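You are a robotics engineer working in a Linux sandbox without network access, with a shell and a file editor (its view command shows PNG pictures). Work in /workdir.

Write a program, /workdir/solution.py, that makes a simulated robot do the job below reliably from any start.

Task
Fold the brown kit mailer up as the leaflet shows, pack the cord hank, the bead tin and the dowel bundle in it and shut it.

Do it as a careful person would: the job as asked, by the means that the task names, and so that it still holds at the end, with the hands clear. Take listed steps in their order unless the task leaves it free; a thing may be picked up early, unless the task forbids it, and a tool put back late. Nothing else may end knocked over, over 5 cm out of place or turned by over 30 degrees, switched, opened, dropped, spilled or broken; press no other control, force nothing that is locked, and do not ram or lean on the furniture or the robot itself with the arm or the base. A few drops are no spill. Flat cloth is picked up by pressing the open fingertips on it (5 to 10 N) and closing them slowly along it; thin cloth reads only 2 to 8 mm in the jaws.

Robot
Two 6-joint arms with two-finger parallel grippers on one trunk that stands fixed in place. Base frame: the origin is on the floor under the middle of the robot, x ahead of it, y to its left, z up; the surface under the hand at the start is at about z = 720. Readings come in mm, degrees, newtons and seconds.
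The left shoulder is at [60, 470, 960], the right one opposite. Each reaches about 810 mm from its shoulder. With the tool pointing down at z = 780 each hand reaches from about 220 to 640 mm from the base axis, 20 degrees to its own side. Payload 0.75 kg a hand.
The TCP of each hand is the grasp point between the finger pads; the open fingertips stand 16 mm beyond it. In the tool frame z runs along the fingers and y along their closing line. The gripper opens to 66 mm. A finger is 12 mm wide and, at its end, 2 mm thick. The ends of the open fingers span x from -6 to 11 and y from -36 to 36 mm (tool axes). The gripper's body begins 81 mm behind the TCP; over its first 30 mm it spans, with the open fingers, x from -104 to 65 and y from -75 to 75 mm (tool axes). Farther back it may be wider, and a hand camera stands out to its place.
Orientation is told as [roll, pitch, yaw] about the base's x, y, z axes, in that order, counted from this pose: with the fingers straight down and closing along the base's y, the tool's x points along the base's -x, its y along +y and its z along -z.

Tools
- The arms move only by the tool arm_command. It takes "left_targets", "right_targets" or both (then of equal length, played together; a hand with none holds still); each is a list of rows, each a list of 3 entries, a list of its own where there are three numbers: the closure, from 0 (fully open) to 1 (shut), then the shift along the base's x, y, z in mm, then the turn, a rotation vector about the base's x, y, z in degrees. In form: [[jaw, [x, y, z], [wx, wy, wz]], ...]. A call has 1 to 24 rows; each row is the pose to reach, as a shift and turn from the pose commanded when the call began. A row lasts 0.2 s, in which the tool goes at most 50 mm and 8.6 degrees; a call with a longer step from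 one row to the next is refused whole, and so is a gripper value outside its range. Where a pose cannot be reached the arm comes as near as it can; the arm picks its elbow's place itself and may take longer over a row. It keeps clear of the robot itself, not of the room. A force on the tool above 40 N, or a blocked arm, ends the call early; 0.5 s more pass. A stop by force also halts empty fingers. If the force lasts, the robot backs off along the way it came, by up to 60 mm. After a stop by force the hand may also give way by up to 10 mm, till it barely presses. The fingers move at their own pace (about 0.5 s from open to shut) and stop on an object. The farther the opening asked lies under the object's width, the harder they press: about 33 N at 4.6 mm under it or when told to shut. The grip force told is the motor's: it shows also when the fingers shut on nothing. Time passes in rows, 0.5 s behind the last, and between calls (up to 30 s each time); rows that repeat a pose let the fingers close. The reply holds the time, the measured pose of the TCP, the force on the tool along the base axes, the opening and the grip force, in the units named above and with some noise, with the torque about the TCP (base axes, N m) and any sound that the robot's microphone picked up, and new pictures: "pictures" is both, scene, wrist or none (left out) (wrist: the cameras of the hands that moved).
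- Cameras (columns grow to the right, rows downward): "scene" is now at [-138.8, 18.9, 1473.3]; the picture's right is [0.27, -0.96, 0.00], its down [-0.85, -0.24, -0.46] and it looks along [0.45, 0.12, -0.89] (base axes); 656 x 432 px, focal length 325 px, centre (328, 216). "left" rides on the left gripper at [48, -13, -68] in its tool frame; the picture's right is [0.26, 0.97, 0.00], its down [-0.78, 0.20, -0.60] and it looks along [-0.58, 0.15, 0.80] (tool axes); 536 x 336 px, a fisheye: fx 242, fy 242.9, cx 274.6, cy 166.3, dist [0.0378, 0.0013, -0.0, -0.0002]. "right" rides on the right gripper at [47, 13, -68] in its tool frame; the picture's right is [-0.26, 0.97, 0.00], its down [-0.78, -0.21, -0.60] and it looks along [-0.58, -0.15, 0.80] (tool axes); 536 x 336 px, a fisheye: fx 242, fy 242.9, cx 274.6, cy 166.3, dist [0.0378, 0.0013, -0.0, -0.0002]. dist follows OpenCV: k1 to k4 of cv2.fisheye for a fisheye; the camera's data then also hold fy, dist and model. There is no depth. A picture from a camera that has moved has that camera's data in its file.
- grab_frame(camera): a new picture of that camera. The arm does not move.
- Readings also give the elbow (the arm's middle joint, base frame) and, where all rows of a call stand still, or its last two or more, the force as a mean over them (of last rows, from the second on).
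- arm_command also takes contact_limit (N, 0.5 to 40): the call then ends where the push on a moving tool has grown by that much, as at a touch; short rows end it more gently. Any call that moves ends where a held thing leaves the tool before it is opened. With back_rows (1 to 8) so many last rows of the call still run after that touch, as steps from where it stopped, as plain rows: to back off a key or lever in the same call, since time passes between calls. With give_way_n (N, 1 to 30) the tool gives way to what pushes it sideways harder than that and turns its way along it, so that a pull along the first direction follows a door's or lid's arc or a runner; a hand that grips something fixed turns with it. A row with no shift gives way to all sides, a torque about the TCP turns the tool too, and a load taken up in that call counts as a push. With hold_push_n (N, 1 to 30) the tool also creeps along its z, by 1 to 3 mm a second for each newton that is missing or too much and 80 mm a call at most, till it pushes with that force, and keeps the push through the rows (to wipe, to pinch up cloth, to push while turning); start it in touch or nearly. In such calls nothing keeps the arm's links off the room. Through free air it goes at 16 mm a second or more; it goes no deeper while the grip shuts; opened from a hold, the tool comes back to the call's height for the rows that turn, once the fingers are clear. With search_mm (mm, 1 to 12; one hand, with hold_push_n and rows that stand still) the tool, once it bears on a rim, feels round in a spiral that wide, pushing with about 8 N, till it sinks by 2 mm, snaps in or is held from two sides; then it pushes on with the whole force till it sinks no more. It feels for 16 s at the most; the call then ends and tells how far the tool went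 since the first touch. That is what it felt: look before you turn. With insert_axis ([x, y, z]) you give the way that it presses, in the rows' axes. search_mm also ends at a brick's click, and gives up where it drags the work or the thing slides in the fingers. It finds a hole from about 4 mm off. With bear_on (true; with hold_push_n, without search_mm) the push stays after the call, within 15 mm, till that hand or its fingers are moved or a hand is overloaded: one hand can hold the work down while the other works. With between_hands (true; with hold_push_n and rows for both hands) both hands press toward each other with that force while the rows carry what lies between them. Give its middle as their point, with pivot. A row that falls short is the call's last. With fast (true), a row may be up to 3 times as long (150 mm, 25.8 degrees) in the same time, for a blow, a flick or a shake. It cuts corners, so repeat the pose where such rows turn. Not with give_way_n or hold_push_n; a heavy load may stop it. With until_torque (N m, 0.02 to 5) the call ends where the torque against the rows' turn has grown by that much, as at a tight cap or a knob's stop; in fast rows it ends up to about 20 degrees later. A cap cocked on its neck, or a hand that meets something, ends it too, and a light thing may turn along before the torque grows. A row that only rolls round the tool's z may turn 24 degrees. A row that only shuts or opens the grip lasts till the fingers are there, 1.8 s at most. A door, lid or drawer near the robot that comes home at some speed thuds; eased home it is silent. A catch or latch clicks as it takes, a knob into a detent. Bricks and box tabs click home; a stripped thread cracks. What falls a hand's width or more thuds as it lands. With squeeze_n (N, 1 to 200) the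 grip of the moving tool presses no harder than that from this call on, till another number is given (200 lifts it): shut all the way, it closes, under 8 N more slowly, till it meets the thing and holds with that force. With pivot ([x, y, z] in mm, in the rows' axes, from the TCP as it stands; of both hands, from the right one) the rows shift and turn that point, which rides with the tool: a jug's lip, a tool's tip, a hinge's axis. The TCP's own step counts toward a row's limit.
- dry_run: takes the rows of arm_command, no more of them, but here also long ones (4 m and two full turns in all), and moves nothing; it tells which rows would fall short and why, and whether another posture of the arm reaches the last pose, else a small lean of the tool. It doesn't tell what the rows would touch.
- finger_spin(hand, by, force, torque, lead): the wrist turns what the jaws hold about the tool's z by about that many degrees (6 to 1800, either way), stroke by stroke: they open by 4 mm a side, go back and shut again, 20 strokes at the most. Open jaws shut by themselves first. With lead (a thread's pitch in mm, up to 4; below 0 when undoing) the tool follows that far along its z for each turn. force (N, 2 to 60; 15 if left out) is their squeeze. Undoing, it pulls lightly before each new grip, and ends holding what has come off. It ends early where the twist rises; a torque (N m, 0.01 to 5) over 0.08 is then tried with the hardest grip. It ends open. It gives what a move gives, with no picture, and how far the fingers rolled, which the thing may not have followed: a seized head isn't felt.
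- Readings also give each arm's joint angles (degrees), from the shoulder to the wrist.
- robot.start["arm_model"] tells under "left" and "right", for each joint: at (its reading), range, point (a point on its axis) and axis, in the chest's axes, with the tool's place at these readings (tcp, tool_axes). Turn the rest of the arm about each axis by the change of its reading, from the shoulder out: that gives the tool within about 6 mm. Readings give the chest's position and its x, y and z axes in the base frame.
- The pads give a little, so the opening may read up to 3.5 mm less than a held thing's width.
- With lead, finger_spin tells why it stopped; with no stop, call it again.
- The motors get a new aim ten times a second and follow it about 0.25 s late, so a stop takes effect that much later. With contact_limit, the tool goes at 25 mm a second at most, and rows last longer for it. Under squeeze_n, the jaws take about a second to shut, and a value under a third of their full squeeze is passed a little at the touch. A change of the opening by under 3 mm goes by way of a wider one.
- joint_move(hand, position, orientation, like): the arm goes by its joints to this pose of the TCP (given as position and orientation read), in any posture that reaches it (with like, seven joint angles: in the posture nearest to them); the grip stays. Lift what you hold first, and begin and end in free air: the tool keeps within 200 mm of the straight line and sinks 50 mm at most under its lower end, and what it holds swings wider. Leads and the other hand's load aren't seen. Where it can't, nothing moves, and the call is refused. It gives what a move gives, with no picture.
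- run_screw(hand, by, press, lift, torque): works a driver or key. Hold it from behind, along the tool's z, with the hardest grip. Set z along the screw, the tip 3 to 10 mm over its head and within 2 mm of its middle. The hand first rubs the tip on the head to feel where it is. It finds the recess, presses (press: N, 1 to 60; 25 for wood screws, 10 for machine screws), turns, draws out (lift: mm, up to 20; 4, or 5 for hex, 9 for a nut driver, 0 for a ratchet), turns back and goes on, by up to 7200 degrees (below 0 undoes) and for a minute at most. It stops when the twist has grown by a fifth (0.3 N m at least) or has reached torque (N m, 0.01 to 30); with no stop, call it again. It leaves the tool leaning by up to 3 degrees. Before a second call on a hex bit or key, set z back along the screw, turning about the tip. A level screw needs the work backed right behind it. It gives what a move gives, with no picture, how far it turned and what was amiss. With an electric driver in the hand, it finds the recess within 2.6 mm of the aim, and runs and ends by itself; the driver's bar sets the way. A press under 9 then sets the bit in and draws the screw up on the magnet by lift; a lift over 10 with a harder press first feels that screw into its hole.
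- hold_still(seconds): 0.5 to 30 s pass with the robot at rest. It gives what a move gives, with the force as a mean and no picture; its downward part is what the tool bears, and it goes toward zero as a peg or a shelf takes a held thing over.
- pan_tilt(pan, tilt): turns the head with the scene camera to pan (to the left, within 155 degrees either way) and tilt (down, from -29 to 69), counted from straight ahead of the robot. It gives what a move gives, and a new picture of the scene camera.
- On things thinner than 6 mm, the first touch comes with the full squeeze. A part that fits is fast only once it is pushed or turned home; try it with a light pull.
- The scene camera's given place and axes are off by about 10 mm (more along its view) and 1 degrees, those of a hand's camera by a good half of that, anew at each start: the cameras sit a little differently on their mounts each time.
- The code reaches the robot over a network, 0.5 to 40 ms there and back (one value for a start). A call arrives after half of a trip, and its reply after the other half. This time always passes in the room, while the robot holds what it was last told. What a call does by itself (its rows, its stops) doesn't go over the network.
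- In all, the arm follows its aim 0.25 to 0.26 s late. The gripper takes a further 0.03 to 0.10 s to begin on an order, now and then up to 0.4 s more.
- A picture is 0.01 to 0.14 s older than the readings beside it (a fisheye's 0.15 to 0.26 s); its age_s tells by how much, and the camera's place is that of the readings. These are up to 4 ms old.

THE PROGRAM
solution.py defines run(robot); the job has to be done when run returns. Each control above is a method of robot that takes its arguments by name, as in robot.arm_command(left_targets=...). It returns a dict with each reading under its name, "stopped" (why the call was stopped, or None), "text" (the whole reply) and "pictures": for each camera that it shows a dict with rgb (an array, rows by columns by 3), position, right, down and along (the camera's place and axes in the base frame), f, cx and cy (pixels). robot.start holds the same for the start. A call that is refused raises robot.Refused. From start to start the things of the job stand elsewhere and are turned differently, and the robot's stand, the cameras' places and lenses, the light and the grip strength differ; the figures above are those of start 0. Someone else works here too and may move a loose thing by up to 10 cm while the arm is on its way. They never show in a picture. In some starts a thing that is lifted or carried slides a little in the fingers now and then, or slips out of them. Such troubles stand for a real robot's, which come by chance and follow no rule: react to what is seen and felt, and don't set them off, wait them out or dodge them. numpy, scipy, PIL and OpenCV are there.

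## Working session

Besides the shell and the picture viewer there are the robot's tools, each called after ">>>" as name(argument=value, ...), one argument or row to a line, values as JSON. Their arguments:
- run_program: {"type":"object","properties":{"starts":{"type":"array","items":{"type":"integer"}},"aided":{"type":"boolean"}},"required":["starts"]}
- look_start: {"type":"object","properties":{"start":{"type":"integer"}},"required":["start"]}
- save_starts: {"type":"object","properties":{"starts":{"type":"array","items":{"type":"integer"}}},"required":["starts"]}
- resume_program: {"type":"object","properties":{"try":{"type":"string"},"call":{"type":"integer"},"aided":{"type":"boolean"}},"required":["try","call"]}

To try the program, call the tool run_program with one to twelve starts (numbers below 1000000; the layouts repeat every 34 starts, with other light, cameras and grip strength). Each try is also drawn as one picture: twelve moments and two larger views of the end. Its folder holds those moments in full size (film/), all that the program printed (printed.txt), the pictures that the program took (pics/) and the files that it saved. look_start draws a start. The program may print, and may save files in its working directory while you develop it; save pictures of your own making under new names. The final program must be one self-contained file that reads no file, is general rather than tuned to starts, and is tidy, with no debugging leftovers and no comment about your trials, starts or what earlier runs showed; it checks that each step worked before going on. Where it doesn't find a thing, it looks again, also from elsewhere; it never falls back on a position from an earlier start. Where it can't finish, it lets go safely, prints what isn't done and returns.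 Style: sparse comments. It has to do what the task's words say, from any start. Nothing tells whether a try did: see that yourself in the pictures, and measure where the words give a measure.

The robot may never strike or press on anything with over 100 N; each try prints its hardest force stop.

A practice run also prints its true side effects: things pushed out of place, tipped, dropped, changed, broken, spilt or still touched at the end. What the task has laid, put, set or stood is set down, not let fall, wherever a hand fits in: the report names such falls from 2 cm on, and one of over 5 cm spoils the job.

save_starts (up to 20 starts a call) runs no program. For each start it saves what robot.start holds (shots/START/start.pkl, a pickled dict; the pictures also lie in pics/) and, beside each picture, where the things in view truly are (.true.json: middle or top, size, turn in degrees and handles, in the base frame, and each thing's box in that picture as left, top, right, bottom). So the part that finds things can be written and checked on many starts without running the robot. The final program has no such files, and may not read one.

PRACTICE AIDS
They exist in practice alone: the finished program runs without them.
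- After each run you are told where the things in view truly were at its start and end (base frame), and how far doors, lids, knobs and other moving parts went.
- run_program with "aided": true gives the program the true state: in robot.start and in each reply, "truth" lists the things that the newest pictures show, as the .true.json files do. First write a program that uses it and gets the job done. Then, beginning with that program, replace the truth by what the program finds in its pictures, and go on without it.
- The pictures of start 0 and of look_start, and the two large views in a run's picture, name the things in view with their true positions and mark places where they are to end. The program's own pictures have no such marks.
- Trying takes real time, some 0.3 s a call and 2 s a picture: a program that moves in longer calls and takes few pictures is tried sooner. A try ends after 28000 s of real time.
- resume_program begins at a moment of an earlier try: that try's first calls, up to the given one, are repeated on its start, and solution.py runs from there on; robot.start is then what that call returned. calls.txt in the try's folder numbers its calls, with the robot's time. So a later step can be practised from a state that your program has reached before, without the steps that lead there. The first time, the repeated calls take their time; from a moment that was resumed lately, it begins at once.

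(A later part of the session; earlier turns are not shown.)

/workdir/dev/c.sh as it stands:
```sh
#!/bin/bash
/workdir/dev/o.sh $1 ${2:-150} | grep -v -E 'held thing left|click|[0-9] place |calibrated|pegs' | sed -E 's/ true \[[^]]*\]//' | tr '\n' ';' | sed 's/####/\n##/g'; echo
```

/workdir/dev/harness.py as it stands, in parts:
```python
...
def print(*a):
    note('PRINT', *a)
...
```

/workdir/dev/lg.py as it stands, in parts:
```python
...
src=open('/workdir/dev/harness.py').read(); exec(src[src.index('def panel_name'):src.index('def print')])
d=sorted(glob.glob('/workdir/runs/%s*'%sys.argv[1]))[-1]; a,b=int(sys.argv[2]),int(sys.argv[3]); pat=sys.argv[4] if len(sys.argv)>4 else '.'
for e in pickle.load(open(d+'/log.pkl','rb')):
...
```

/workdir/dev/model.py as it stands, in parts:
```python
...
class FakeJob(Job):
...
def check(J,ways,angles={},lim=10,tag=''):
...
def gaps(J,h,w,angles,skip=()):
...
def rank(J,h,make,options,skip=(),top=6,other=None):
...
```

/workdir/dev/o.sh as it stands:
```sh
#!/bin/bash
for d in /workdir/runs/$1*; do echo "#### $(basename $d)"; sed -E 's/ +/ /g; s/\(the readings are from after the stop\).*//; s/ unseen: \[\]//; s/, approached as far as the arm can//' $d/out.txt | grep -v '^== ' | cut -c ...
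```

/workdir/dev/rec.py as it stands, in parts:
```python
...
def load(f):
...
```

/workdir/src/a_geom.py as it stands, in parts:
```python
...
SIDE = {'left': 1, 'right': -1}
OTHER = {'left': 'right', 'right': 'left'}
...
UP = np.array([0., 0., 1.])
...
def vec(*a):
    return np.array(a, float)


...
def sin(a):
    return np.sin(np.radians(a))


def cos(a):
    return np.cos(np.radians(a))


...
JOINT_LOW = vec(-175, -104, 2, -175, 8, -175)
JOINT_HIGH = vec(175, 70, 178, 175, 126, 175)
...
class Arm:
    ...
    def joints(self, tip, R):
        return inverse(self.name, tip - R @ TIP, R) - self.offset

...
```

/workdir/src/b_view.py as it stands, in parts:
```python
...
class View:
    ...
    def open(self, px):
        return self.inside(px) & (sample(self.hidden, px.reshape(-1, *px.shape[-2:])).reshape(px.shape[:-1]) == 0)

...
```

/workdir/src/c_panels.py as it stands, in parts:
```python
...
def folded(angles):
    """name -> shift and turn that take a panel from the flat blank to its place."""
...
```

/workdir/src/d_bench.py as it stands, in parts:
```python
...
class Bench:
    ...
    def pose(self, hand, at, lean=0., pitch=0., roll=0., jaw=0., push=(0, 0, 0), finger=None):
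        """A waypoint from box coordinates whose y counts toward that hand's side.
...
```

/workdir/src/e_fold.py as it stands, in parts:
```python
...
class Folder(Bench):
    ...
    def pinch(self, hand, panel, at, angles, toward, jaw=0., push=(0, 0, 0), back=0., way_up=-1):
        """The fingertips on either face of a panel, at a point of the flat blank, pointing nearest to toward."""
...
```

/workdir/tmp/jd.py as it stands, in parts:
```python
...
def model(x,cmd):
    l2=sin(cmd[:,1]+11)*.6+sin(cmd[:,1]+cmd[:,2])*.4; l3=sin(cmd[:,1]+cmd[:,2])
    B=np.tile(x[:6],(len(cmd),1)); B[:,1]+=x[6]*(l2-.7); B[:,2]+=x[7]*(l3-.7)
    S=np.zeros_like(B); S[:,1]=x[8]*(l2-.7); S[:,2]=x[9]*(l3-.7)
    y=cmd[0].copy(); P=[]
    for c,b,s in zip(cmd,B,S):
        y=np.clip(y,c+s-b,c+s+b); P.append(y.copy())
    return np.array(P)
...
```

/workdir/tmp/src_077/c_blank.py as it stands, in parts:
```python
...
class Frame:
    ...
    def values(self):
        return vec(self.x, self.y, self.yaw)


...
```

```bash
cd /workdir; python3 dev/lg.py 081_start1 20 41 'B' | cut -c1-190; head -12 runs/081_start1/out.txt | cut -c1-250
```

```text
20 travel:1004 R(252 -203 104.1)e(0 0 -1)f(-15 -11 0)g66 box 351 23 722 -9/0
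21 travel:1004 R(232 -193 69.6)e(-2 -0 -5)f(9 7 -0)g49 box 351 23 722 -9/0
22 take:1654 R(233 -193 38.8)e(-0 1 2)f(2 2 3)g49 box 351 23 722 -9/0
23 take:1655 R(232 -194 3.6)e(-2 -1 -1)f(-11 -10 4)g49 box 351 23 722 -9/0
24 take:1656 R(234 -193 4.3)e(-0 0 -1)f(-10 -8 2)g24 box 351 23 722 -9/0
25 take:1659 R(234 -193 47.0)e(-0 0 0)f(0 0 -6)g24 box 351 23 722 -9/0
26 travel:1004 R(220 -276 48.4)e(3 -1 1)f(13 7 -6)g24 box 351 23 722 -9/0
27 put:1668 R(218 -277 40.4)e(1 -2 1)f(-0 -0 3)g24 box 351 23 722 -9/0
28 put:1668 R(216 -275 38.2)e(-1 0 -1)f(-4 -2 3)g24 box 351 23 722 -9/0
29 put:1670 R(215 -276 5.1)e(-2 -1 -0)f(-8 -5 5)g24 box 351 23 722 -9/0
30 put:1674 R(216 -275 4.2)e(-0 0 -1)f(-6 -4 4)g32 box 351 23 722 -9/0
31 put:1675 R(217 -274 46.7)e(1 1 -1)f(1 1 -6)g32 box 351 23 722 -9/0
32 travel:1004 L(-1 165 44.5)e(-1 -0 -0)f(0 0 4)g0 R(116 -204 46.6)e(116 -39 2)f(7 7 -5)g0 box 351 23 722 -9/0
33 travel:1004 L(-1 165 43.5)e(-1 -0 -2)f(-1 1 2)g0 R(2 -163 45.9)e(2 2 1)f(5 9 -4)g0 box 351 23 722 -9/0
34 press_card:1029 L(-3 166 13.5)e(-3 1 -1)f(-2 1 3)g0 R(1 -165 14.4)e(1 0 0)f(1 1 3)g0 box 351 23 722 -9/0
35 press_card:1030 L(-3 166 2.0)e(-3 1 -2)f(-3 2 8)g0 R(-1 -165 2.1)e(-1 -0 -2)f(-1 -3 6)g0 box 351 23 722 -9/0
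36 press_card:1032 L(-3 166 1.8)e(-3 1 -0)f(-5 3 14)g0 R(-0 -165 2.0)e(-0 -0 -0)f(2 2 14)g0 box 351 23 722 -9/0
37 press_card:1032 L(-3 166 1.7)e(-3 1 -0)f(-7 3 15)g0 R(-0 -165 1.9)e(-0 -0 -0)f(3 2 15)g0 box 351 23 722 -9/0
38 drag:1154 L(5 171 2.3)e(8 5 1)f(9 -3 -0)g0 R(-12 -158 2.1)e(-12 7 0)f(-11 -6 15)g0 box 348 24 721 -5/0
39 drag:1154 L(6 172 2.0)e(8 6 0)f(9 -3 0)g0 R(-11 -157 2.2)e(-11 8 0)f(-10 -5 13)g0 box 350 20 721 -3/0
40 leave_card:1036 L(2 163 33.2)e(4 -2 1)f(7 -6 -7)g0 R(-1 -163 31.8)e(-1 1 -0)f(3 4 -7)g0 box 350 20 722 -3/0
41 travel:1004 L(-73 143 177.2)e(2 -0 0)f(7 -7 -2)g66 R(-75 -143 176.4)e(0 0 -1)f(7 7 -2)g66 box 350 20 722 -3/0
== find the mailer and the things  call 0 clock 0 real 0
calibrated [384.9  -1.1  31.9] shift [ 5.9 -0.1 -0.1]
 20 search 6 bead 0.92 [-1. -2. 82.] cord 0.82 [ -2.   1. 182.] dowe 0.78 [ 3. -1. -1.]
== clear the table  call 20 clock 47 real 63
== raise the front and back walls  call 20 clock 47 real 63
 30 seen [373.  -5.  11.]  s0.80 
 39 seen [359.  -4.   6.]  s0.76 
PRINT lift the lid: a place is out of the right hand's reach
 46 seen [359.  -5.   6.]  s0.73 B=2(-0) Lid=-2(0) rW=-1(0)
PRINT lift the lid: a place is out of the right hand's reach
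 53 seen [359.  -4.   6.]  s0.74 B=1(-0) Lid=-1(0) rW=-2(0)
PRINT lift the lid: a place is out of the right hand's reach
```

```bash
cd /workdir; sed -i "s|^d=sorted(glob.glob('/workdir/runs/%s\*'%sys.argv\[1\]))\[-1\]|d=sorted(glob.glob('/workdir/runs/%s*'%sys.argv[1]),key=len)[0]|" dev/lg.py; python3 dev/lg.py 081_start1 20 45 'B' | cut -c1-190; python3 - <<'E'
import pickle,numpy as np
np.set_printoptions(precision=1,suppress=True)
for e in pickle.load(open('/workdir/runs/081_start1/log.pkl','rb')):
    if 20<e['n']<40: print(e['n'],e['where'][:2],e['box'],[ (j['q'],j['rows']) for j in e['joints'].values()] if e['joints'] and 'drag' in e['where'][0] else '')
E
```

```text
20 look_down:1069 box 379 -1 722 32/0
21 travel:1004 L(-0 165 44.3)e(-0 -0 -1)f(1 -2 5)g0 R(-0 -163 45.7)e(-0 2 1)f(-12 -2 3)g0 box 379 -1 722 32/0
22 press_card:1029 L(-0 165 14.0)e(-0 0 0)f(0 -2 3)g0 R(2 -163 15.8)e(2 2 2)f(1 0 5)g0 box 379 -1 722 32/0
23 press_card:1030 L(-1 169 2.6)e(-1 4 -1)f(-0 3 10)g0 R(0 -164 2.4)e(0 1 -2)f(3 1 7)g0 box 379 -1 722 32/0
24 press_card:1032 L(-1 168 2.5)e(-1 3 -0)f(-0 9 17)g0 R(0 -164 2.2)e(0 1 -0)f(7 1 14)g0 box 379 -1 722 32/0
25 press_card:1032 L(-1 168 2.4)e(-1 3 -0)f(-1 5 19)g0 R(0 -164 2.1)e(0 1 -0)f(8 1 16)g0 box 379 -1 722 32/0
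26 drag:1154 L(-12 158 2.8)e(-11 -10 0)f(-9 1 12)g0 R(4 -166 2.4)e(4 -2 0)f(9 8 -1)g0 box 366 -7 722 13/0
27 drag:1154 L(-13 156 2.8)e(-12 -12 0)f(-8 0 8)g0 R(4 -168 2.2)e(3 -4 0)f(-4 -6 7)g0 box 368 -6 722 11/0
28 leave_card:1036 L(-2 164 31.2)e(-1 -0 -2)f(-0 -0 -6)g0 R(2 -160 31.0)e(1 -0 -1)f(4 5 -6)g0 box 368 -5 722 11/0
29 travel:1004 L(-75 141 175.8)e(0 -2 -1)f(7 -7 -2)g66 R(-74 -145 173.1)e(1 -2 -4)f(6 7 -2)g66 box 368 -5 722 11/0
30 look_down:1069 box 368 -5 722 11/0
31 travel:1004 L(1 166 44.7)e(1 1 -0)f(-5 8 1)g0 R(-0 -167 45.0)e(-0 -2 -0)f(-9 -4 2)g0 box 368 -5 722 11/0
32 press_card:1029 L(1 165 15.2)e(1 -0 1)f(-0 1 3)g0 R(0 -167 13.3)e(0 -2 -1)f(-3 -3 3)g0 box 368 -5 722 11/0
33 press_card:1030 L(-1 164 2.8)e(-1 -1 -1)f(2 -3 8)g0 R(0 -167 2.4)e(0 -2 -2)f(-3 -3 7)g0 box 368 -5 722 11/0
34 press_card:1032 L(-1 164 2.7)e(-1 -1 -0)f(1 -0 14)g0 R(0 -167 2.3)e(0 -2 -0)f(-2 -1 12)g0 box 368 -5 722 11/0
35 press_card:1032 L(-1 164 2.8)e(-1 -1 0)f(0 -0 13)g0 R(0 -167 2.3)e(0 -2 -0)f(-4 -3 13)g0 box 368 -5 722 11/0
36 drag:1154 L(-4 160 2.9)e(-3 -4 0)f(5 -9 -0)g0 R(3 -170 2.5)e(3 -3 0)f(9 6 -2)g0 box 354 -4 721 6/0
37 leave_card:1036 L(-0 162 32.5)e(0 -1 -0)f(3 -5 -7)g0 R(2 -166 33.9)e(2 0 1)f(4 4 -6)g0 box 354 -4 722 6/0
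38 travel:1004 L(-75 144 175.5)e(0 1 -1)f(7 -7 -1)g66 R(-74 -140 177.3)e(1 3 0)f(6 6 -1)g66 box 354 -4 722 6/0
39 look_down:1069 box 354 -4 722 6/0
40 travel:1004 L(164 40 31.2)e(-1 0 -1)f(-11 8 3)g0 R(174 -116 45.1)e(-0 -1 0)f(-17 -10 3)g56 box 354 -4 722 6/0
41 hold:1011 L(164 41 9.1)e(-1 1 -1)f(-10 8 6)g0 box 354 -4 722 6/0
42 hold:1012 L(164 41 3.2)e(-1 1 0)f(2 -3 21)g0 box 354 -4 722 6/0
43 withdraw:1061 R(172 -122 99.3)e(-2 -1 -16)f(15 8 -4)g66 box 354 -4 722 6/0
44 withdraw:1061 L(166 70 67.7)e(1 -0 1)f(12 -9 -6)g0 box 354 -4 722 6/0
45 travel:1004 L(-73 142 176.2)e(2 -1 -1)f(6 -6 -2)g66 R(-76 -142 175.6)e(-1 1 -1)f(8 4 -2)g66 box 354 -4 722 6/0
21 ['travel:1004', 'press_card:1028'] [384.9  -1.1  31.9] 
22 ['press_card:1029', 'drag:1148'] [384.9  -1.1  31.9] 
23 ['press_card:1030', 'drag:1148'] [384.9  -1.1  31.9] 
24 ['press_card:1032', 'drag:1148'] [384.9  -1.1  31.9] 
25 ['press_card:1032', 'drag:1148'] [384.9  -1.1  31.9] 
26 ['drag:1154', 'try_once:1757'] [345.   -1.1   0. ] [(array([ 48. ,  36.1, 103.6,   1. ,  42.2,  45. ]), 17), (array([ 46.6,  35.8, 104.2,   0.1,  39.7,  48.2]), 17)]
27 ['drag:1154', 'try_once:1757'] [347.8   3.7  -2.1] [(array([ 47. ,  36.4, 103. ,   0.8,  42.4,  42. ]), 2), (array([ 47.1,  35.8, 104.1,   0.1,  40. ,  51. ]), 2)]
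28 ['leave_card:1036', 'drag:1163'] [343.3  -4.3   0.6] 
29 ['travel:1004', 'views:1074'] [343.3  -4.3   0.6] 
30 ['look_down:1069', 'observe:1080'] [343.3  -4.3   0.6] 
31 ['travel:1004', 'press_card:1028'] [372.9  -5.4  10.9] 
32 ['press_card:1029', 'drag:1148'] [372.9  -5.4  10.9] 
33 ['press_card:1030', 'drag:1148'] [372.9  -5.4  10.9] 
34 ['press_card:1032', 'drag:1148'] [372.9  -5.4  10.9] 
35 ['press_card:1032', 'drag:1148'] [372.9  -5.4  10.9] 
36 ['drag:1154', 'try_once:1757'] [345.   -1.1   0. ] [(array([ 47.2,  36.3, 103.1,   0.5,  42. ,  45.7]), 8), (array([ 46.3,  35.5, 104.7,  -0.1,  39.8,  47.9]), 8)]
37 ['leave_card:1036', 'drag:1163'] [344.8  -4.3   1.1] 
38 ['travel:1004', 'views:1074'] [344.8  -4.3   1.1] 
39 ['look_down:1069', 'observe:1080'] [344.8  -4.3   1.1] 
```

```bash
cd /workdir; for s in 2 3 5 6 8 10 12; do echo $s; python3 dev/lg.py 081_start$s 0 700 'xx' | grep -E -B1 ' (drag|carry):' | grep -v '^--' | cut -c1-150 | head -12; done
```

```text
2
59 press_card:1032 L(-1 165 2.4)e(-1 -0 0)f(-1 3 15)g0 R(1 -165 2.1)e(1 0 -0)f(-4 -2 13)g0 box 353 -34 722 14/0
60 drag:1154 L(-14 157 2.3)e(-13 -8 -0)f(-11 6 17)g0 R(6 -168 2.1)e(5 -3 0)f(9 5 0)g0 box 347 -41 721 6/0
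61 drag:1154 L(-14 155 2.4)e(-13 -10 -0)f(-10 2 16)g0 R(8 -170 2.2)e(8 -5 0)f(8 2 2)g0 box 351 -39 722 4/0
69 press_card:1032 L(0 165 2.4)e(0 -0 -0)f(1 -3 17)g0 R(0 -165 2.4)e(0 -0 0)f(4 3 15)g0 box 351 -39 722 4/0
70 drag:1154 L(-3 160 2.8)e(-4 -5 0)f(2 -7 5)g0 R(4 -171 2.1)e(4 -5 -0)f(9 4 1)g0 box 346 -39 721 2/0
110 press_card:1032 L(-1 166 2.5)e(-1 1 -0)f(0 0 13)g0 R(-0 -166 2.2)e(-0 -1 -0)f(0 -0 12)g0 box 348 -40 722 4/0
111 drag:1154 L(-10 162 2.7)e(-9 -3 0)f(-13 9 16)g0 R(-5 -169 2.0)e(-5 -3 -0)f(-12 -9 15)g0 box 391 -38 722 0/0
112 drag:1154 L(-11 161 2.6)e(-10 -5 0)f(-11 7 16)g0 R(-5 -171 2.1)e(-4 -5 -0)f(-13 -10 16)g0 box 397 -37 722 0/0
3
35 press_card:1032 L(-2 166 2.4)e(-2 1 -0)f(-0 3 16)g0 R(-1 -165 2.2)e(-1 -0 -0)f(0 1 16)g0 box 308 97 722 12/0
36 drag:1154 L(-1 173 2.0)e(1 6 -0)f(-6 11 14)g0 R(3 -163 2.4)e(3 2 0)f(6 7 2)g0 box 313 26 721 1/0
76 press_card:1032 L(1 167 2.2)e(1 2 -0)f(-1 1 13)g0 R(1 -166 2.6)e(1 -1 0)f(3 5 15)g0 box 315 27 722 3/0
77 drag:1154 L(-6 167 1.5)e(-7 0 -1)f(-13 8 15)g0 R(-8 -165 2.2)e(-9 1 -0)f(-11 -8 16)g0 box 384 21 722 0/0
78 drag:1154 L(-6 167 1.6)e(-6 0 -1)f(-12 8 16)g0 R(-8 -166 2.2)e(-9 0 -0)f(-14 -9 19)g0 box 390 20 722 0/0
5
80 press_card:1032 L(0 164 2.3)e(0 -1 -0)f(1 -2 15)g0 R(1 -165 1.9)e(1 0 0)f(1 1 18)g0 box 308 38 722 -2/0
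81 drag:1154 L(-5 168 2.2)e(-5 4 -0)f(-14 11 21)g0 R(-6 -161 1.9)e(-8 3 -0)f(-13 -9 18)g0 box 394 27 722 0/0
82 drag:1154 L(-4 169 2.1)e(-4 5 -0)f(-14 11 22)g0 R(-6 -160 2.0)e(-8 5 0)f(-12 -7 14)g0 box 399 26 722 0/0
6
64 press_card:1032 L(-2 165 1.8)e(-2 -0 -0)f(-0 -0 18)g0 R(-0 -166 2.2)e(-0 -1 0)f(1 -1 21)g0 box 314 -36 722 -19/0
65 drag:1154 L(6 168 2.1)e(8 3 0)f(9 -6 2)g0 R(-11 -160 1.7)e(-11 6 -0)f(-12 -6 18)g0 box 320 -20 722 -5/0
66 drag:1154 L(7 170 2.0)e(9 6 0)f(8 -4 2)g0 R(-11 -157 1.7)e(-11 8 -0)f(-12 -5 17)g0 box 321 -21 722 -3/0
106 press_card:1032 L(0 165 2.2)e(0 -0 -0)f(-4 4 14)g0 R(-0 -163 1.7)e(-0 2 -0)f(2 2 19)g0 box 322 -22 722 -3/0
107 drag:1154 L(-7 165 2.0)e(-7 -0 -0)f(-13 11 17)g0 R(-10 -164 1.0)e(-10 -1 -1)f(-15 -10 20)g0 box 381 -25 722 0/0
108 drag:1154 L(-6 164 2.0)e(-6 -1 -0)f(-13 10 17)g0 R(-9 -165 1.0)e(-9 -1 -1)f(-15 -9 19)g0 box 388 -25 722 0/0
8
49 press_card:1032 L(-1 164 2.0)e(-1 -1 0)f(3 -4 17)g0 R(0 -167 1.8)e(0 -2 -0)f(0 -1 16)g0 box 310 -10 722 -9/0
50 drag:1154 L(8 170 2.1)e(9 6 0)f(8 -4 3)g0 R(-9 -161 1.9)e(-9 6 0)f(-11 -6 18)g0 box 311 -5 721 -3/0
51 drag:1154 L(7 170 2.2)e(8 7 0)f(6 -3 0)g0 R(-7 -160 2.1)e(-7 7 0)f(-9 -3 12)g0 box 312 -8 721 0/0
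126 press_card:1032 L(0 164 2.1)e(0 -1 -0)f(2 -3 16)g0 R(0 -165 1.9)e(0 -0 -0)f(-3 -3 15)g0 box 314 -7 722 2/0
127 drag:1154 L(-7 163 1.8)e(-7 -1 -0)f(-13 10 19)g0 R(-7 -167 1.6)e(-7 -1 -0)f(-12 -9 16)g0 box 395 -9 722 1/0
128 drag:1154 L(-7 162 1.8)e(-7 -2 -0)f(-13 9 18)g0 R(-6 -167 1.7)e(-6 -2 -0)f(-13 -10 17)g0 box 401 -9 722 1/0
10
54 press_card:1032 L(-2 166 2.2)e(-2 1 -0)f(-2 3 14)g0 R(29 -136 1.9)e(-1 -1 -0)f(-2 -5 15)g0 box 303 36 722 -12/0
55 drag:1154 L(2 171 2.6)e(4 5 0)f(7 -6 -1)g0 R(16 -129 2.1)e(-13 7 0)f(-10 -5 13)g0 box 304 32 722 -5/0
56 drag:1154 L(3 173 2.1)e(6 7 -0)f(-3 8 12)g0 R(16 -126 2.1)e(-12 10 0)f(-11 -4 15)g0 box 308 29 722 -3/0
95 press_card:1032 L(-1 165 2.3)e(-1 0 -0)f(-2 2 11)g0 R(1 -167 2.1)e(1 -2 -0)f(3 1 16)g0 box 309 28 722 -2/0
96 drag:1154 L(-7 166 2.0)e(-6 1 -0)f(-13 9 18)g0 R(-10 -166 1.7)e(-11 1 -0)f(-12 -8 17)g0 box 393 22 722 -1/0
97 drag:1154 L(-7 167 1.9)e(-6 2 -0)f(-12 9 16)g0 R(-9 -165 1.5)e(-10 2 -1)f(-13 -8 17)g0 box 401 22 722 0/0
12
37 press_card:1032 L(-3 166 1.7)e(-3 1 -0)f(-7 3 15)g0 R(-0 -165 1.9)e(-0 -0 -0)f(3 2 15)g0 box 351 23 722 -9/0
38 drag:1154 L(5 171 2.3)e(8 5 1)f(9 -3 -0)g0 R(-12 -158 2.1)e(-12 7 0)f(-11 -6 15)g0 box 348 24 721 -5/0
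39 drag:1154 L(6 172 2.0)e(8 6 0)f(9 -3 0)g0 R(-11 -157 2.2)e(-11 8 0)f(-10 -5 13)g0 box 350 20 721 -3/0
78 press_card:1032 L(-0 166 1.8)e(-0 1 -0)f(-2 2 16)g0 R(0 -165 2.2)e(0 -0 -0)f(1 0 14)g0 box 352 20 722 -1/0
79 drag:1154 L(-7 168 1.6)e(-7 2 -0)f(-14 10 20)g0 R(-9 -164 1.7)e(-9 1 -1)f(-14 -10 20)g0 box 396 20 722 0/0
80 drag:1154 L(-6 168 1.3)e(-6 3 -0)f(-13 10 18)g0 R(-9 -163 1.7)e(-9 2 -0)f(-13 -10 16)g0 box 403 19 722 0/0
```

```bash
cd /workdir; cat > tmp/w1.py <<'E'
exec(open('/workdir/dev/model.py').read())
A={'front':86,'back':85,'lid':1,'tuck':77}
for h in SIDE: A.update({h+' outer':90,h+' top':90,h+' inner':90,h+' front ear':90,h+' back ear':90})
for box in (Frame(402,20,3),Frame(390,-45,-3),Frame(415,35,-5)):
  J=FakeJob(box); print(box.values())
  for hand in ('left','right'):
    name=hand+' wing'
    other=J.pose(OTHER[hand],(-13,90.5,61),23,11,-90)
    def make(down,up,top,x):
        seq=[]
        for e,jaw,back in ((0,44,70),(0,44,0),(30,3,0),(60,3,0),(top,3,0),(.57*top,30,0),(.57*top,30,60)):
            a=dict(A,**{name:e}); out=folded(a)[name][1][:,1]*SIDE[hand]*vec(1,SIDE[hand],1)
            seq.append((J.pinch(hand,name,(x,106),a,-cos(down)*out-sin(down)*UP,jaw,back=back,way_up=up),a))
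        return seq
    rank(J,hand,make,[(d,u,t,x) for d in (10,20,30) for u in (1,-1) for t in (90,105) for x in (168,)],skip=(('f',name),),top=5,other=other); print()
E
python3 tmp/w1.py
```

```text
[402.  20.   3.]


[390. -45.  -3.]


[415.  35.  -5.]
```

```bash
cd /workdir; cat > tmp/w1.py <<'E'
exec(open('/workdir/dev/model.py').read())
A={'front':86,'back':85,'lid':1,'tuck':77}
for h in SIDE: A.update({h+' outer':90,h+' top':90,h+' inner':90,h+' front ear':90,h+' back ear':90})
for box in (Frame(402,20,3),):
  J=FakeJob(box); print(box.values())
  for hand in ('left',):
    name=hand+' wing'
    other=J.pose(OTHER[hand],(-13,90.5,61),23,11,-90)
    for down in (20,35,50):
      for up in (1,-1):
        print(down,up)
        for e in (0,30,60,90):
            a=dict(A,**{name:e}); out=folded(a)[name][1][:,1]*SIDE[hand]*vec(1,SIDE[hand],1)
            w=J.pinch(hand,name,(168,106),a,-cos(down)*out-sin(down)*UP,3,way_up=up)
            check(J,{hand:w,OTHER[hand]:other},a,8,'  %d %s'%(e,np.int32(J.hands[hand].joints(w.p,w.R))))
E
python3 tmp/w1.py | sed 's/|r.*|hh/ hh/'
```

```text
[402.  20.   3.]
20 1
  0 [ 19  40 103  94  61  42] |l m29 f+/lwing 0 f-/lwing 0  hh 185
  30 [ 31  31 124 145  47  18] |l m30 f+/lwing 0 f-/lwing 0  hh 178
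  60 [  52   30  124 -147   44  -12] |l m28 f+/lwing 0 f-/lwing 0  hh 140
  90 [ 64  38 103 -92  58 -41] |l m32 f+/lwing 0 f-/lwing 0  hh 72
20 -1
  0 [  19   39  103   94   61 -136] |l m30 f+/lwing 0 f-/lwing 0  hh 185
  30 [  31   30  124  144   46 -160] |l m14 f+/lwing 0 f-/lwing 0  hh 178
  60 [  51   29  124 -146   43  166] |l m8 f+/lwing 0 f-/lwing 0  hh 139
  90 [ 64  37 103 -91  57 137] |l m32 f+/lwing 0 f-/lwing 0  hh 72
35 1
  0 [ 22  35 100  77  51  60] |l m35 f+/lwing 0 f-/lwing 0  hh 184
  30 [ 32  25 119 124  26  40] |l m18 f+/lwing 0 f-/lwing 0  hh 177
  60 [  50   24  119 -130   22  -31] |l m15 f+/lwing 0 f-/lwing 0  hh 133
  90 [ 61  33 101 -75  47 -59] |l m37 f+/lwing 0 f-/lwing 0  hh 72
35 -1
  0 [  22   34  100   76   51 -118] |l m35 f+/lwing 0 f-/lwing 0  hh 184
  30 [  33   24  118  122   25 -137] |l m17 f+/lwing 0 f-/lwing 0  hh 177
  60 [  49   24  119 -128   21  146] |l m14 f+/lwing 0 f-/lwing 0  hh 132
  90 [ 60  32 101 -74  47 118] |l m37 f+/lwing 0 f-/lwing 0  hh 72
50 1
  0 [26 32 95 53 47 84] |l m37 f+/lwing 0 f-/lwing 0  hh 184
  30 [ 34  23 110  61  18 104] |l m11 f+/lwing 0 f-/lwing 0  hh 175
  60 [  47   22  111  -53   14 -109] |l m6 f+/lwing 0 f-/lwing 0  hh 128
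  90 [ 57  30  96 -51  43 -84] |l m36 f+/lwing 0 r+/tuck 0 f-/lwing 0  hh 73
50 -1
  0 [ 26  32  94  52  47 -93] |l m38 f+/lwing 0 f-/lwing 0  hh 184
  30 [ 35  23 109  57  19 -71] |l m11 f+/lwing 0 f-/lwing 0  hh 172
  60 [ 47  23 110 -49  14  66] |l m7 f+/lwing 0 f-/lwing 0  hh 126
  90 [ 56  30  95 -50  44  94] |l m36 f+/lwing 0 f-/lwing 0 r-/tuck 0  hh 74
```

```bash
cd /workdir; cat > tmp/w1.py <<'E'
exec(open('/workdir/dev/model.py').read())
A={'front':86,'back':85,'lid':1,'tuck':77}
for h in SIDE: A.update({h+' outer':90,h+' top':90,h+' inner':90,h+' front ear':90,h+' back ear':90})
hand='left'; name=hand+' wing'
for down in (55,62,70):
  for at in ((174,112),(178,116)):
    for up in (1,-1):
        ms=[]
        for box in (Frame(402,20,3),Frame(386,-50,-5),Frame(418,45,5),Frame(386,45,0),Frame(418,-50,0)):
            J=FakeJob(box); q=[]
            for e,back in ((0,70),(0,0),(20,0),(35,0),(45,0),(55,0),(70,0),(40,60)):
                a=dict(A,**{name:e}); out=folded(a)[name][1][:,1]
                w=J.pinch(hand,name,at,a,-cos(down)*out-sin(down)*UP,3,back=back,way_up=up); q.append(J.hands[hand].joints(w.p,w.R))
            q=np.array(q); ms.append((int(min((q-JOINT_LOW).min(),(JOINT_HIGH-q).min())),int(np.abs(np.diff(q[1:-1],axis=0)).max())))
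        g=[]
        for e,jaw,back in ((0,36,0),(50,3,0),(60,3,0),(70,3,0),(80,3,0),(36,24,0),(36,24,50)):
            a=dict(A,**{name:e}); out=folded(a)[name][1][:,1]
            w=J.pinch(hand,name,at,a,-cos(down)*out-sin(down)*UP,jaw,back=back,way_up=up); d,n=gaps(J,hand,w,a,(('f',name),)); g.append('%.0f %s'%(d,n[:8]))
        print(down,at,up,ms,g)
E
python3 tmp/w1.py
```

```text
55 (174, 112) 1 [(4, 318), (7, 327), (6, 315), (4, 311), (-1, 330)] ['28 r+/left ', '20 r+/left ', '14 r+/tuck', '9 r+/tuck', '2 r+/tuck', '24 r-/left ', '43 f+/tuck']
55 (174, 112) -1 [(7, 39), (14, 34), (7, 41), (5, 44), (15, 30)] ['28 r-/left ', '18 f-/tuck', '11 f-/tuck', '5 f-/tuck', '0 r-/tuck', '22 f-/tuck', '43 f-/tuck']
55 (178, 116) 1 [(4, 318), (7, 327), (6, 315), (4, 312), (-1, 330)] ['32 r+/left ', '24 f+/tuck', '18 f+/tuck', '12 f+/tuck', '5 r+/tuck', '29 r+/left ', '46 f+/tuck']
55 (178, 116) -1 [(8, 38), (14, 34), (7, 41), (6, 44), (15, 30)] ['32 r+/left ', '21 f-/tuck', '14 f-/tuck', '8 f-/tuck', '2 f-/tuck', '25 f-/tuck', '46 f-/tuck']
62 (174, 112) 1 [(0, 334), (3, 338), (3, 333), (6, 332), (-3, 339)] ['29 r+/left ', '16 r+/tuck', '9 r+/tuck', '3 r+/tuck', '0 r+/tuck', '21 r+/tuck', '37 f+/tuck']
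62 (174, 112) -1 [(18, 30), (25, 28), (18, 31), (16, 34), (26, 26)] ['29 r+/left ', '13 f-/tuck', '7 f-/tuck', '0 r-/tuck', '0 r-/tuck', '17 f-/tuck', '37 f-/tuck']
62 (178, 116) 1 [(0, 334), (3, 338), (3, 333), (6, 332), (-3, 338)] ['33 r+/left ', '20 f+/tuck', '13 r+/tuck', '7 r+/tuck', '1 r+/tuck', '24 f+/tuck', '41 f+/tuck']
62 (178, 116) -1 [(18, 30), (25, 28), (18, 31), (16, 34), (26, 26)] ['33 r+/left ', '16 f-/tuck', '10 f-/tuck', '3 f-/tuck', '0 f-/tuck', '21 f-/tuck', '41 f-/tuck']
70 (174, 112) 1 [(-1, 342), (0, 343), (0, 341), (2, 341), (-3, 344)] ['29 r+/left ', '10 r+/tuck', '4 r+/tuck', '0 r+/tuck', '0 r+/tuck', '14 r+/tuck', '31 f+/tuck']
70 (174, 112) -1 [(31, 24), (24, 22), (30, 24), (28, 26), (22, 21)] ['29 f-/tuck', '7 f-/tuck', '2 f-/tuck', '0 f-/tuck', '0 f-/tuck', '11 f-/tuck', '31 f-/tuck']
70 (178, 116) 1 [(-1, 342), (0, 343), (0, 341), (2, 341), (-3, 344)] ['33 r+/left ', '14 r+/tuck', '8 r+/tuck', '1 r+/tuck', '0 f+/tuck', '19 r+/tuck', '35 f+/tuck']
70 (178, 116) -1 [(31, 24), (25, 22), (30, 25), (28, 26), (23, 21)] ['33 f-/tuck', '11 f-/tuck', '5 f-/tuck', '0 f-/tuck', '0 f-/tuck', '15 f-/tuck', '35 f-/tuck']
```

```bash
cd /workdir; for s in 8 2; do echo $s; python3 dev/lg.py 081_start$s 200 700 'rO|rT|rI|rFE|rBE|F|B' | grep -E ' (latch|press_ridge):' | cut -c1-190 | head -20; done;  dev/c.sh 081 | grep -E '^## 081_start(8|2|6);' | tr ';' '\n' | grep -E 'PRINT|##|!!' | cut -c1-200
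```

```text
8
284 latch:1447 R(-6 -84 42.0)e(-2 5 2)f(6 7 -1)g14 box 405 -6 722 3/0 F=84 rBE=89 rFE=89 rI=93 rO=89 rT=74
285 latch:1449 R(-3 -88 45.1)e(1 2 2)f(-5 -7 3)g12 box 408 -10 723 2/1 F=84 rBE=89 rFE=89 rI=97 rO=89 rT=75
286 latch:1454 R(-5 -90 41.2)e(-1 1 -3)f(3 4 12)g11 box 407 -11 721 2/0 F=84 rBE=89 rFE=89 rI=98 rO=89 rT=74
287 latch:1454 R(-5 -90 40.9)e(-1 1 1)f(1 1 26)g11 box 407 -11 721 2/0 F=84 rBE=89 rFE=89 rI=98 rO=89 rT=74
288 latch:1454 R(-5 -90 40.2)e(-1 1 0)f(2 2 29)g11 box 407 -11 721 2/0 F=84 rBE=89 rFE=89 rI=98 rO=89 rT=74
289 latch:1454 R(-5 -89 39.5)e(-1 1 0)f(1 0 30)g12 box 407 -11 721 2/0 F=84 rBE=89 rFE=89 rI=98 rO=89 rT=74
290 latch:1454 R(-5 -89 39.4)e(-1 1 1)f(-3 -3 32)g11 box 407 -11 721 2/0 F=84 rBE=89 rFE=89 rI=98 rO=89 rT=74
291 latch:1454 R(-5 -89 39.3)e(-1 1 1)f(-3 -4 32)g11 box 407 -11 721 2/0 F=84 rBE=89 rFE=89 rI=98 rO=89 rT=74
292 latch:1454 R(-5 -89 39.2)e(-1 1 1)f(-3 -4 31)g11 box 407 -11 721 2/0 F=84 rBE=89 rFE=89 rI=99 rO=89 rT=74
293 latch:1456 R(-4 -85 44.0)e(1 4 5)f(2 2 -2)g18 box 409 -8 722 2/0 F=84 rBE=89 rFE=89 rI=84 rO=88 rT=71
294 latch:1449 R(-5 -90 44.8)e(-1 1 2)f(5 7 0)g11 box 407 -11 722 2/0 F=84 rBE=89 rFE=89 rI=98 rO=89 rT=74
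295 latch:1454 R(-6 -90 43.6)e(-2 0 -0)f(-2 -2 17)g11 box 406 -11 721 2/0 F=84 rBE=89 rFE=89 rI=99 rO=89 rT=73
296 latch:1454 R(-6 -90 43.4)e(-2 0 1)f(-3 -3 25)g11 box 406 -11 721 2/0 F=84 rBE=89 rFE=89 rI=99 rO=89 rT=73
297 latch:1454 R(-6 -90 43.2)e(-2 0 1)f(-1 0 30)g11 box 406 -11 721 2/0 F=84 rBE=89 rFE=89 rI=99 rO=89 rT=73
298 latch:1454 R(-6 -90 42.8)e(-2 0 1)f(0 1 31)g11 box 406 -11 721 2/0 F=84 rBE=89 rFE=89 rI=100 rO=89 rT=73
299 latch:1454 R(-6 -90 42.3)e(-2 0 1)f(-1 -1 32)g11 box 406 -11 721 2/0 F=84 rBE=89 rFE=89 rI=100 rO=89 rT=73
300 latch:1454 R(-6 -90 42.2)e(-2 0 1)f(-2 -3 32)g11 box 406 -11 721 2/0 F=84 rBE=89 rFE=89 rI=100 rO=89 rT=73
301 latch:1454 R(-6 -90 42.0)e(-2 0 1)f(-1 -1 33)g11 box 406 -11 721 2/0 F=84 rBE=89 rFE=89 rI=100 rO=89 rT=73
302 latch:1456 R(-6 -88 45.2)e(0 2 3)f(-1 -2 0)g18 box 407 -11 722 2/0 F=84 rBE=89 rFE=89 rI=85 rO=88 rT=70
303 latch:1460 R(-4 -88 85.1)e(0 2 0)f(1 1 -6)g34 box 406 -3 721 2/0 F=84 rBE=85 rFE=87 rI=59 rO=52 rT=53
2
268 latch:1447 R(-5 -82 43.9)e(-1 6 3)f(4 6 -5)g12 box 399 -25 722 2/0 F=84 rBE=89 rFE=89 rI=92 rO=89 rT=77
269 latch:1449 R(-2 -87 47.8)e(2 3 5)f(-6 -7 2)g12 box 403 -31 724 2/1 F=84 rBE=89 rFE=89 rI=92 rO=89 rT=77
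270 latch:1454 R(-4 -90 43.5)e(0 1 -3)f(4 3 11)g12 box 402 -32 722 2/0 F=84 rBE=89 rFE=89 rI=93 rO=89 rT=77
271 latch:1454 R(-4 -90 43.5)e(0 1 1)f(-1 -1 26)g12 box 402 -32 721 2/0 F=84 rBE=89 rFE=89 rI=93 rO=89 rT=77
272 latch:1454 R(-4 -90 43.0)e(0 0 1)f(2 2 28)g12 box 402 -32 721 2/0 F=84 rBE=89 rFE=89 rI=93 rO=89 rT=77
273 latch:1454 R(-4 -90 42.6)e(0 0 1)f(-0 0 30)g12 box 402 -32 721 2/0 F=84 rBE=89 rFE=89 rI=93 rO=89 rT=77
274 latch:1454 R(-4 -90 42.1)e(0 1 1)f(4 4 31)g12 box 402 -32 721 2/0 F=84 rBE=89 rFE=89 rI=93 rO=89 rT=77
275 latch:1454 R(-4 -90 41.9)e(0 1 1)f(4 4 31)g12 box 402 -32 721 2/0 F=84 rBE=89 rFE=89 rI=93 rO=89 rT=77
276 latch:1454 R(-4 -90 41.7)e(0 0 1)f(4 4 31)g12 box 402 -32 721 2/0 F=84 rBE=89 rFE=89 rI=94 rO=89 rT=77
277 latch:1456 R(-3 -87 43.9)e(0 3 2)f(-1 -1 -1)g18 box 402 -32 722 2/0 F=84 rBE=89 rFE=89 rI=83 rO=88 rT=72
278 latch:1449 R(-3 -89 45.4)e(1 2 2)f(1 0 -3)g11 box 402 -32 723 2/1 F=84 rBE=89 rFE=89 rI=97 rO=89 rT=75
279 latch:1454 R(-5 -90 42.7)e(-1 0 -2)f(3 3 11)g11 box 401 -33 722 1/0 F=84 rBE=89 rFE=89 rI=97 rO=89 rT=74
280 latch:1454 R(-5 -90 42.3)e(-1 0 1)f(-0 1 24)g11 box 401 -33 721 1/0 F=84 rBE=89 rFE=89 rI=98 rO=90 rT=74
281 latch:1454 R(-5 -90 41.5)e(-1 -0 0)f(-1 -1 27)g11 box 401 -33 721 1/0 F=84 rBE=89 rFE=89 rI=98 rO=89 rT=74
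282 latch:1454 R(-4 -91 41.1)e(-0 -0 1)f(1 2 29)g11 box 401 -33 721 1/0 F=84 rBE=89 rFE=89 rI=98 rO=89 rT=74
283 latch:1454 R(-5 -91 40.7)e(-1 -0 1)f(1 1 30)g11 box 401 -33 721 1/0 F=84 rBE=89 rFE=89 rI=98 rO=89 rT=74
284 latch:1454 R(-5 -91 40.3)e(-1 -0 1)f(3 3 30)g11 box 401 -33 721 1/0 F=84 rBE=89 rFE=89 rI=98 rO=89 rT=74
285 latch:1454 R(-5 -91 40.0)e(-1 -0 1)f(3 3 29)g11 box 401 -33 721 1/0 F=84 rBE=89 rFE=89 rI=98 rO=89 rT=74
286 latch:1456 R(-1 -86 44.7)e(4 5 5)f(-1 -1 -3)g16 box 404 -30 722 2/0 F=84 rBE=89 rFE=89 rI=87 rO=88 rT=73
287 latch:1460 R(-4 -89 87.7)e(0 1 3)f(2 2 -6)g34 box 403 -22 721 1/0 F=84 rBE=85 rFE=88 rI=57 rO=52 rT=54
## 081_start2
 !! 504 ['travel:1004', 'press_ridge:1472', 'steady:1485'] ["left hand out of reach: row 13 (row 13: the arm would meet the robot's body
PRINT fold the left wing: an arm fell short
 !! 505 ['withdraw:1061', 'try_once:1760', 'attempt:1766'] ["left hand out of reach: row 3 (row 3: the arm would meet the robot's body
 !! 512 ['travel:1004', 'press_ridge:1472', 'steady:1485'] ["left hand out of reach: row 11 (row 11: the arm would meet the robot's body
PRINT fold the left wing: an arm fell short
## 081_start6
PRINT move the dowel bundle out of the way: the dowel bundle is not in the fingers
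PRINT fold the left wing: a place is out of the left hand's reach
 !! 442 ['travel:1004', 'press_ridge:1472', 'steady:1485'] ["left hand out of reach: row 11 (row 11: the arm would meet the robot's body
PRINT fold the left wing: an arm fell short
## 081_start8
PRINT lift the lid: the right hand missed a flap's rim
PRINT lift the lid: the right hand missed a flap's rim
 !! 475 ['travel:1004', 'press_ridge:1472', 'steady:1485'] ["left hand out of reach: row 13 (row 13: the arm would meet the robot's body
PRINT fold the left wing: an arm fell short
 !! 481 ['travel:1004', 'press_ridge:1472', 'steady:1485'] ["left hand out of reach: row 4 (row 4: the arm would meet the robot's body
PRINT fold the left wing: an arm fell short
```

```bash
cd /workdir; for s in 10 12 3 5 6; do echo $s; python3 dev/lg.py 081_start$s 200 700 '[rl][OTI]' | grep -E ' (latch):' | cut -c1-150 | awk '{printf "%s\n",$0}' | sed -E 's/ box [^r l]* [^ ]* [^ ]* [^ ]*//; s/latch://' | head -14; done; dev/c.sh 081 | grep -E '^## 081_start(8|2);' | tr ';' '\n' | grep -E 'O=' | cut -c1-120
```

```text
10
255 1447 R(-5 -88 40.3)e(-1 1 -0)f(7 9 -6)g15 rI=88 rO=89 rT=80
256 1449 R(-2 -91 45.2)e(2 -1 2)f(-5 -6 2)g14 rI=96 rO=89 rT=75
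257 1454 R(-9 -99 30.3)e(-5 -9 -14)f(-0 0 5)g8 rI=114 rO=90 rT=66
258 1454 R(-8 -97 27.8)e(-4 -7 -2)f(-7 -7 29)g9 rI=100 rO=90 rT=80 heard: click, click
259 1456 R(-4 -99 31.4)e(4 -2 4)f(0 1 -6)g18 rI=99 rO=90 rT=80
260 1460 R(-2 -94 88.4)e(2 -3 3)f(2 1 -6)g34 rI=99 rO=90 rT=80
312 1447 L(-10 85 41.3)e(-6 -3 1)f(5 -10 -7)g15 lI=92 lO=89 lT=77 rI=92 rO=90 rT=88
313 1449 L(-6 90 44.6)e(-2 -1 2)f(-5 7 2)g13 lI=98 lO=89 lT=74 rI=92 rO=90 rT=88
314 1454 L(-15 98 28.6)e(-11 8 -15)f(0 -1 2)g8 lI=109 lO=90 lT=71 rI=92 rO=90 rT=88
315 1454 L(-11 96 25.1)e(-7 5 -2)f(-7 7 29)g8 lI=100 lO=90 lT=80 rI=92 rO=90 rT=88 heard: click, click
316 1456 L(-11 96 25.9)e(-0 0 1)f(1 -2 -5)g18 lI=99 lO=90 lT=80 rI=92 rO=90 rT=88
317 1460 L(-5 90 89.1)e(-1 -1 4)f(0 -0 -5)g34 lI=99 lO=90 lT=80 rI=92 rO=90 rT=88
12
250 1447 R(-4 -89 40.4)e(-0 -0 -0)f(8 11 -6)g15 rI=90 rO=89 rT=79
251 1449 R(-2 -93 44.6)e(2 -3 2)f(-7 -8 3)g14 rI=95 rO=89 rT=76
252 1454 R(-8 -100 29.5)e(-4 -10 -14)f(0 2 3)g12 rI=103 rO=89 rT=71
253 1454 R(-7 -100 16.7)e(-3 -10 -12)f(-3 -3 16)g8 rI=99 rO=90 rT=81 heard: click, click
254 1456 R(-2 -104 18.2)e(4 -4 1)f(-0 -1 -6)g17 rI=98 rO=90 rT=81
255 1460 R(1 -93 85.8)e(5 -3 1)f(0 0 -6)g33 rI=98 rO=90 rT=81
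307 1447 L(-6 86 39.7)e(-2 -3 -1)f(6 -10 -7)g16 lI=88 lO=89 lT=80 rI=89 rO=90 rT=90
308 1449 L(-4 90 42.7)e(-0 -0 -0)f(-6 8 2)g13 lI=97 lO=89 lT=74 rI=89 rO=90 rT=90
309 1454 L(-9 96 28.5)e(-5 6 -13)f(2 -2 6)g12 lI=102 lO=89 lT=72 rI=89 rO=90 rT=90
310 1454 L(-8 95 24.1)e(-4 5 -3)f(-5 5 26)g12 lI=104 lO=90 lT=70 rI=89 rO=90 rT=90
311 1454 L(-10 99 9.4)e(-6 9 -14)f(-1 2 17)g8 lI=98 lO=90 lT=82 rI=89 rO=90 rT=90 heard: click, click
312 1456 L(-9 98 10.6)e(1 -1 1)f(2 -3 -5)g19 lI=97 lO=90 lT=82 rI=89 rO=90 rT=90
313 1460 L(-4 91 84.1)e(0 0 -1)f(-1 -0 -6)g33 lI=97 lO=90 lT=82 rI=89 rO=90 rT=90
3
233 1447 R(-6 -86 40.2)e(-2 3 -0)f(7 10 -7)g13 rI=98 rO=89 rT=74
234 1449 R(-3 -91 43.1)e(1 -1 0)f(-6 -9 2)g12 rI=101 rO=89 rT=72
235 1454 R(-10 -98 28.6)e(-6 -8 -14)f(2 3 7)g8 rI=110 rO=90 rT=70
236 1454 R(-8 -97 24.0)e(-4 -7 -4)f(-7 -8 27)g9 rI=101 rO=90 rT=80 heard: click, click
237 1456 R(-5 -97 27.2)e(3 -1 3)f(3 5 -6)g18 rI=99 rO=90 rT=80
238 1460 R(-1 -90 84.4)e(3 0 -1)f(1 0 -6)g34 rI=99 rO=90 rT=80
290 1447 L(-7 88 39.1)e(-3 -0 -1)f(4 -6 -6)g14 lI=96 lO=89 lT=75 rI=90 rO=90 rT=89
291 1449 L(-3 91 42.3)e(1 1 -1)f(-5 7 3)g13 lI=97 lO=89 lT=74 rI=90 rO=90 rT=89
292 1454 L(-9 100 29.1)e(-5 9 -12)f(0 -0 9)g12 lI=99 lO=89 lT=73 rI=90 rO=90 rT=89
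293 1454 L(-8 99 25.3)e(-4 8 -3)f(-10 11 31)g13 lI=102 lO=90 lT=70 rI=90 rO=90 rT=89
294 1454 L(-9 102 8.3)e(-5 12 -16)f(-1 2 18)g8 lI=101 lO=90 lT=80 rI=90 rO=90 rT=89
295 1456 L(-6 104 8.6)e(3 1 0)f(1 -2 -5)g19 lI=99 lO=90 lT=80 rI=90 rO=90 rT=89
296 1449 L(-3 90 42.7)e(1 -0 -0)f(0 0 -7)g9 lI=100 lO=90 lT=80 rI=90 rO=90 rT=89 heard: click, click
297 1456 L(-2 89 41.3)e(1 -1 -1)f(-5 7 3)g18 lI=99 lO=90 lT=81 rI=90 rO=90 rT=89
5
250 1447 R(-7 -85 39.8)e(-3 4 -1)f(-0 0 0)g13 rI=109 rO=90 rT=70 stopped in row 6 (right hand): the held thing left the tool;
251 1447 L(-2 62 85.5)e(-2 2 -3)f(-0 0 -4)g0 R(-8 -85 39.6)e(-4 3 -1)f(8 10 -6)g13 rI=109 rO=90 rT=70
252 1449 R(-4 -91 42.6)e(-0 -0 -0)f(-6 -8 2)g9 rI=109 rO=90 rT=70
253 1454 R(-5 -92 39.8)e(-1 -2 -2)f(5 6 16)g9 rI=109 rO=90 rT=69
254 1454 R(-5 -92 38.8)e(-1 -2 -0)f(-0 -1 23)g9 rI=109 rO=90 rT=69
255 1454 R(-5 -93 36.4)e(-1 -2 -1)f(-1 -2 27)g9 rI=109 rO=90 rT=69
256 1454 R(-6 -94 30.5)e(-2 -3 -5)f(0 -1 26)g9 rI=99 rO=90 rT=81 heard: click, click
257 1456 R(-5 -92 33.6)e(1 1 3)f(-1 -1 -4)g18 rI=98 rO=90 rT=81
258 1460 R(-6 -90 86.6)e(-2 1 2)f(4 5 -6)g34 rI=98 rO=90 rT=81
309 1447 L(-7 87 39.2)e(-3 -2 -1)f(-0 -1 -1)g13 lI=100 lO=89 lT=73 rI=92 rO=90 rT=88 stopped in row 6 (left hand): the held t
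310 1447 L(-7 87 39.5)e(-3 -1 -1)f(5 -8 -6)g13 R(-1 -64 86.3)e(-1 -4 -2)f(0 1 -5)g0 lI=100 lO=89 lT=73 rI=92 rO=90 rT=88
311 1449 L(-4 91 42.5)e(0 1 -1)f(-4 7 2)g12 lI=101 lO=89 lT=72 rI=92 rO=90 rT=88
312 1454 L(-10 99 28.0)e(-6 9 -14)f(1 -2 7)g8 lI=110 lO=90 lT=70 rI=92 rO=90 rT=88
313 1454 L(-8 99 20.0)e(-4 8 -7)f(-6 6 24)g9 lI=100 lO=90 lT=80 rI=92 rO=90 rT=88 heard: click, click
6
261 1447 R(-7 -86 40.4)e(-3 3 -0)f(7 9 -7)g14 rI=94 rO=89 rT=76
262 1449 R(-4 -90 43.7)e(-0 1 1)f(-3 -4 0)g13 rI=100 rO=89 rT=73
263 1454 R(-11 -97 28.6)e(-7 -6 -14)f(1 2 6)g9 rI=109 rO=90 rT=70
264 1454 R(-10 -96 23.5)e(-6 -6 -4)f(-6 -7 26)g9 rI=99 rO=90 rT=81 heard: click, click
265 1456 R(-10 -96 24.9)e(-1 0 1)f(2 2 -7)g18 rI=98 rO=90 rT=81
266 1460 R(-5 -89 85.0)e(-1 2 -0)f(2 2 -5)g34 rI=98 rO=90 rT=81
318 1447 L(-7 84 40.2)e(-3 -4 -0)f(7 -11 -6)g14 lI=97 lO=89 lT=75 rI=90 rO=90 rT=89
319 1449 L(-4 89 43.0)e(0 -1 0)f(-5 8 3)g13 lI=97 lO=89 lT=74 rI=90 rO=90 rT=89
320 1454 L(-9 97 30.0)e(-5 7 -12)f(2 -4 9)g12 lI=101 lO=90 lT=72 rI=90 rO=90 rT=89
321 1454 L(-8 96 26.7)e(-4 6 -2)f(-4 5 28)g12 lI=105 lO=90 lT=70 rI=90 rO=90 rT=89
322 1454 L(-8 98 17.3)e(-4 8 -8)f(-1 1 24)g8 lI=100 lO=90 lT=81 rI=90 rO=90 rT=89 heard: click, click
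323 1456 L(-8 97 18.7)e(0 -1 1)f(-1 0 -6)g17 lI=98 lO=90 lT=81 rI=90 rO=90 rT=89
324 1460 L(-3 89 86.3)e(1 -1 1)f(-1 0 -6)g34 lI=98 lO=90 lT=81 rI=90 rO=90 rT=89
243 seen [404. -30. 2.] s0.93 rO=5(0) rT=-1(10) rI=10(6)
258 seen [404. -29. 2.] s0.92 rO=49(49) rT=45(50) rI=16(8)
290 seen [406. -18. 2.] s0.92 rO=51(52) rT=64(54) rI=48(57)
318 seen [404. -19. 1.] s0.91 rO=90(90) rT=70(80) rI=104(100)
326 seen [404. -19. 1.] s0.91 rO=90(90) rT=61(85) rI=112(95)
342 seen [404. -20. 1.] s0.93 lO=3(0) lT=-1(4) lI=14(14) rT=60(85) rI=113(95)
356 seen [404. -20. 1.] s0.92 lO=48(50) lT=42(46) lI=20(15) rT=58(84) rI=113(95)
389 seen [407. -35. -1.] s0.92 lO=51(52) lT=61(51) lI=52(62) rT=59(84) rI=114(95)
407 seen [403. -29. -0.] s0.92 lO=89(90) lT=86(80) lI=93(100) rT=57(84) rI=115(95)
415 seen [403. -29. -0.] s0.93 lO=89(90) lT=85(87) lI=94(92) rT=58(84) rI=115(95)
260 seen [405. -17. 1.] s0.94 rO=5(0) rT=-2(3) rI=8(11)
274 seen [406. -17. 2.] s0.92 rO=47(49) rT=42(49) rI=27(13)
306 seen [407. -10. 1.] s0.92 rO=50(52) rT=64(53) rI=47(59)
324 seen [403. -17. 0.] s0.94 rO=89(90) rT=63(78) rI=109(101)
332 seen [404. -17. 0.] s0.93 rO=89(90) rT=58(82) rI=113(97)
348 seen [403. -19. 0.] s0.93 lO=2(-0) lT=0(12) lI=12(4) rT=58(82) rI=114(97)
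362 seen [403. -19. -0.] s0.90 lO=48(49) lT=34(48) lI=21(5) rT=57(82) rI=113(97)
380 seen [396. -13. 1.] s0.93 lFE=80(89) lBE=80(89) lO=88(90) lT=79(80) lI=97(99) rT=57(82) rI=115(97)
388 seen [396. -12. 1.] s0.92 lFE=78(89) lBE=79(89) lO=88(90) lT=82(88) lI=96(91) rT=57(82) rI=115(97)
```

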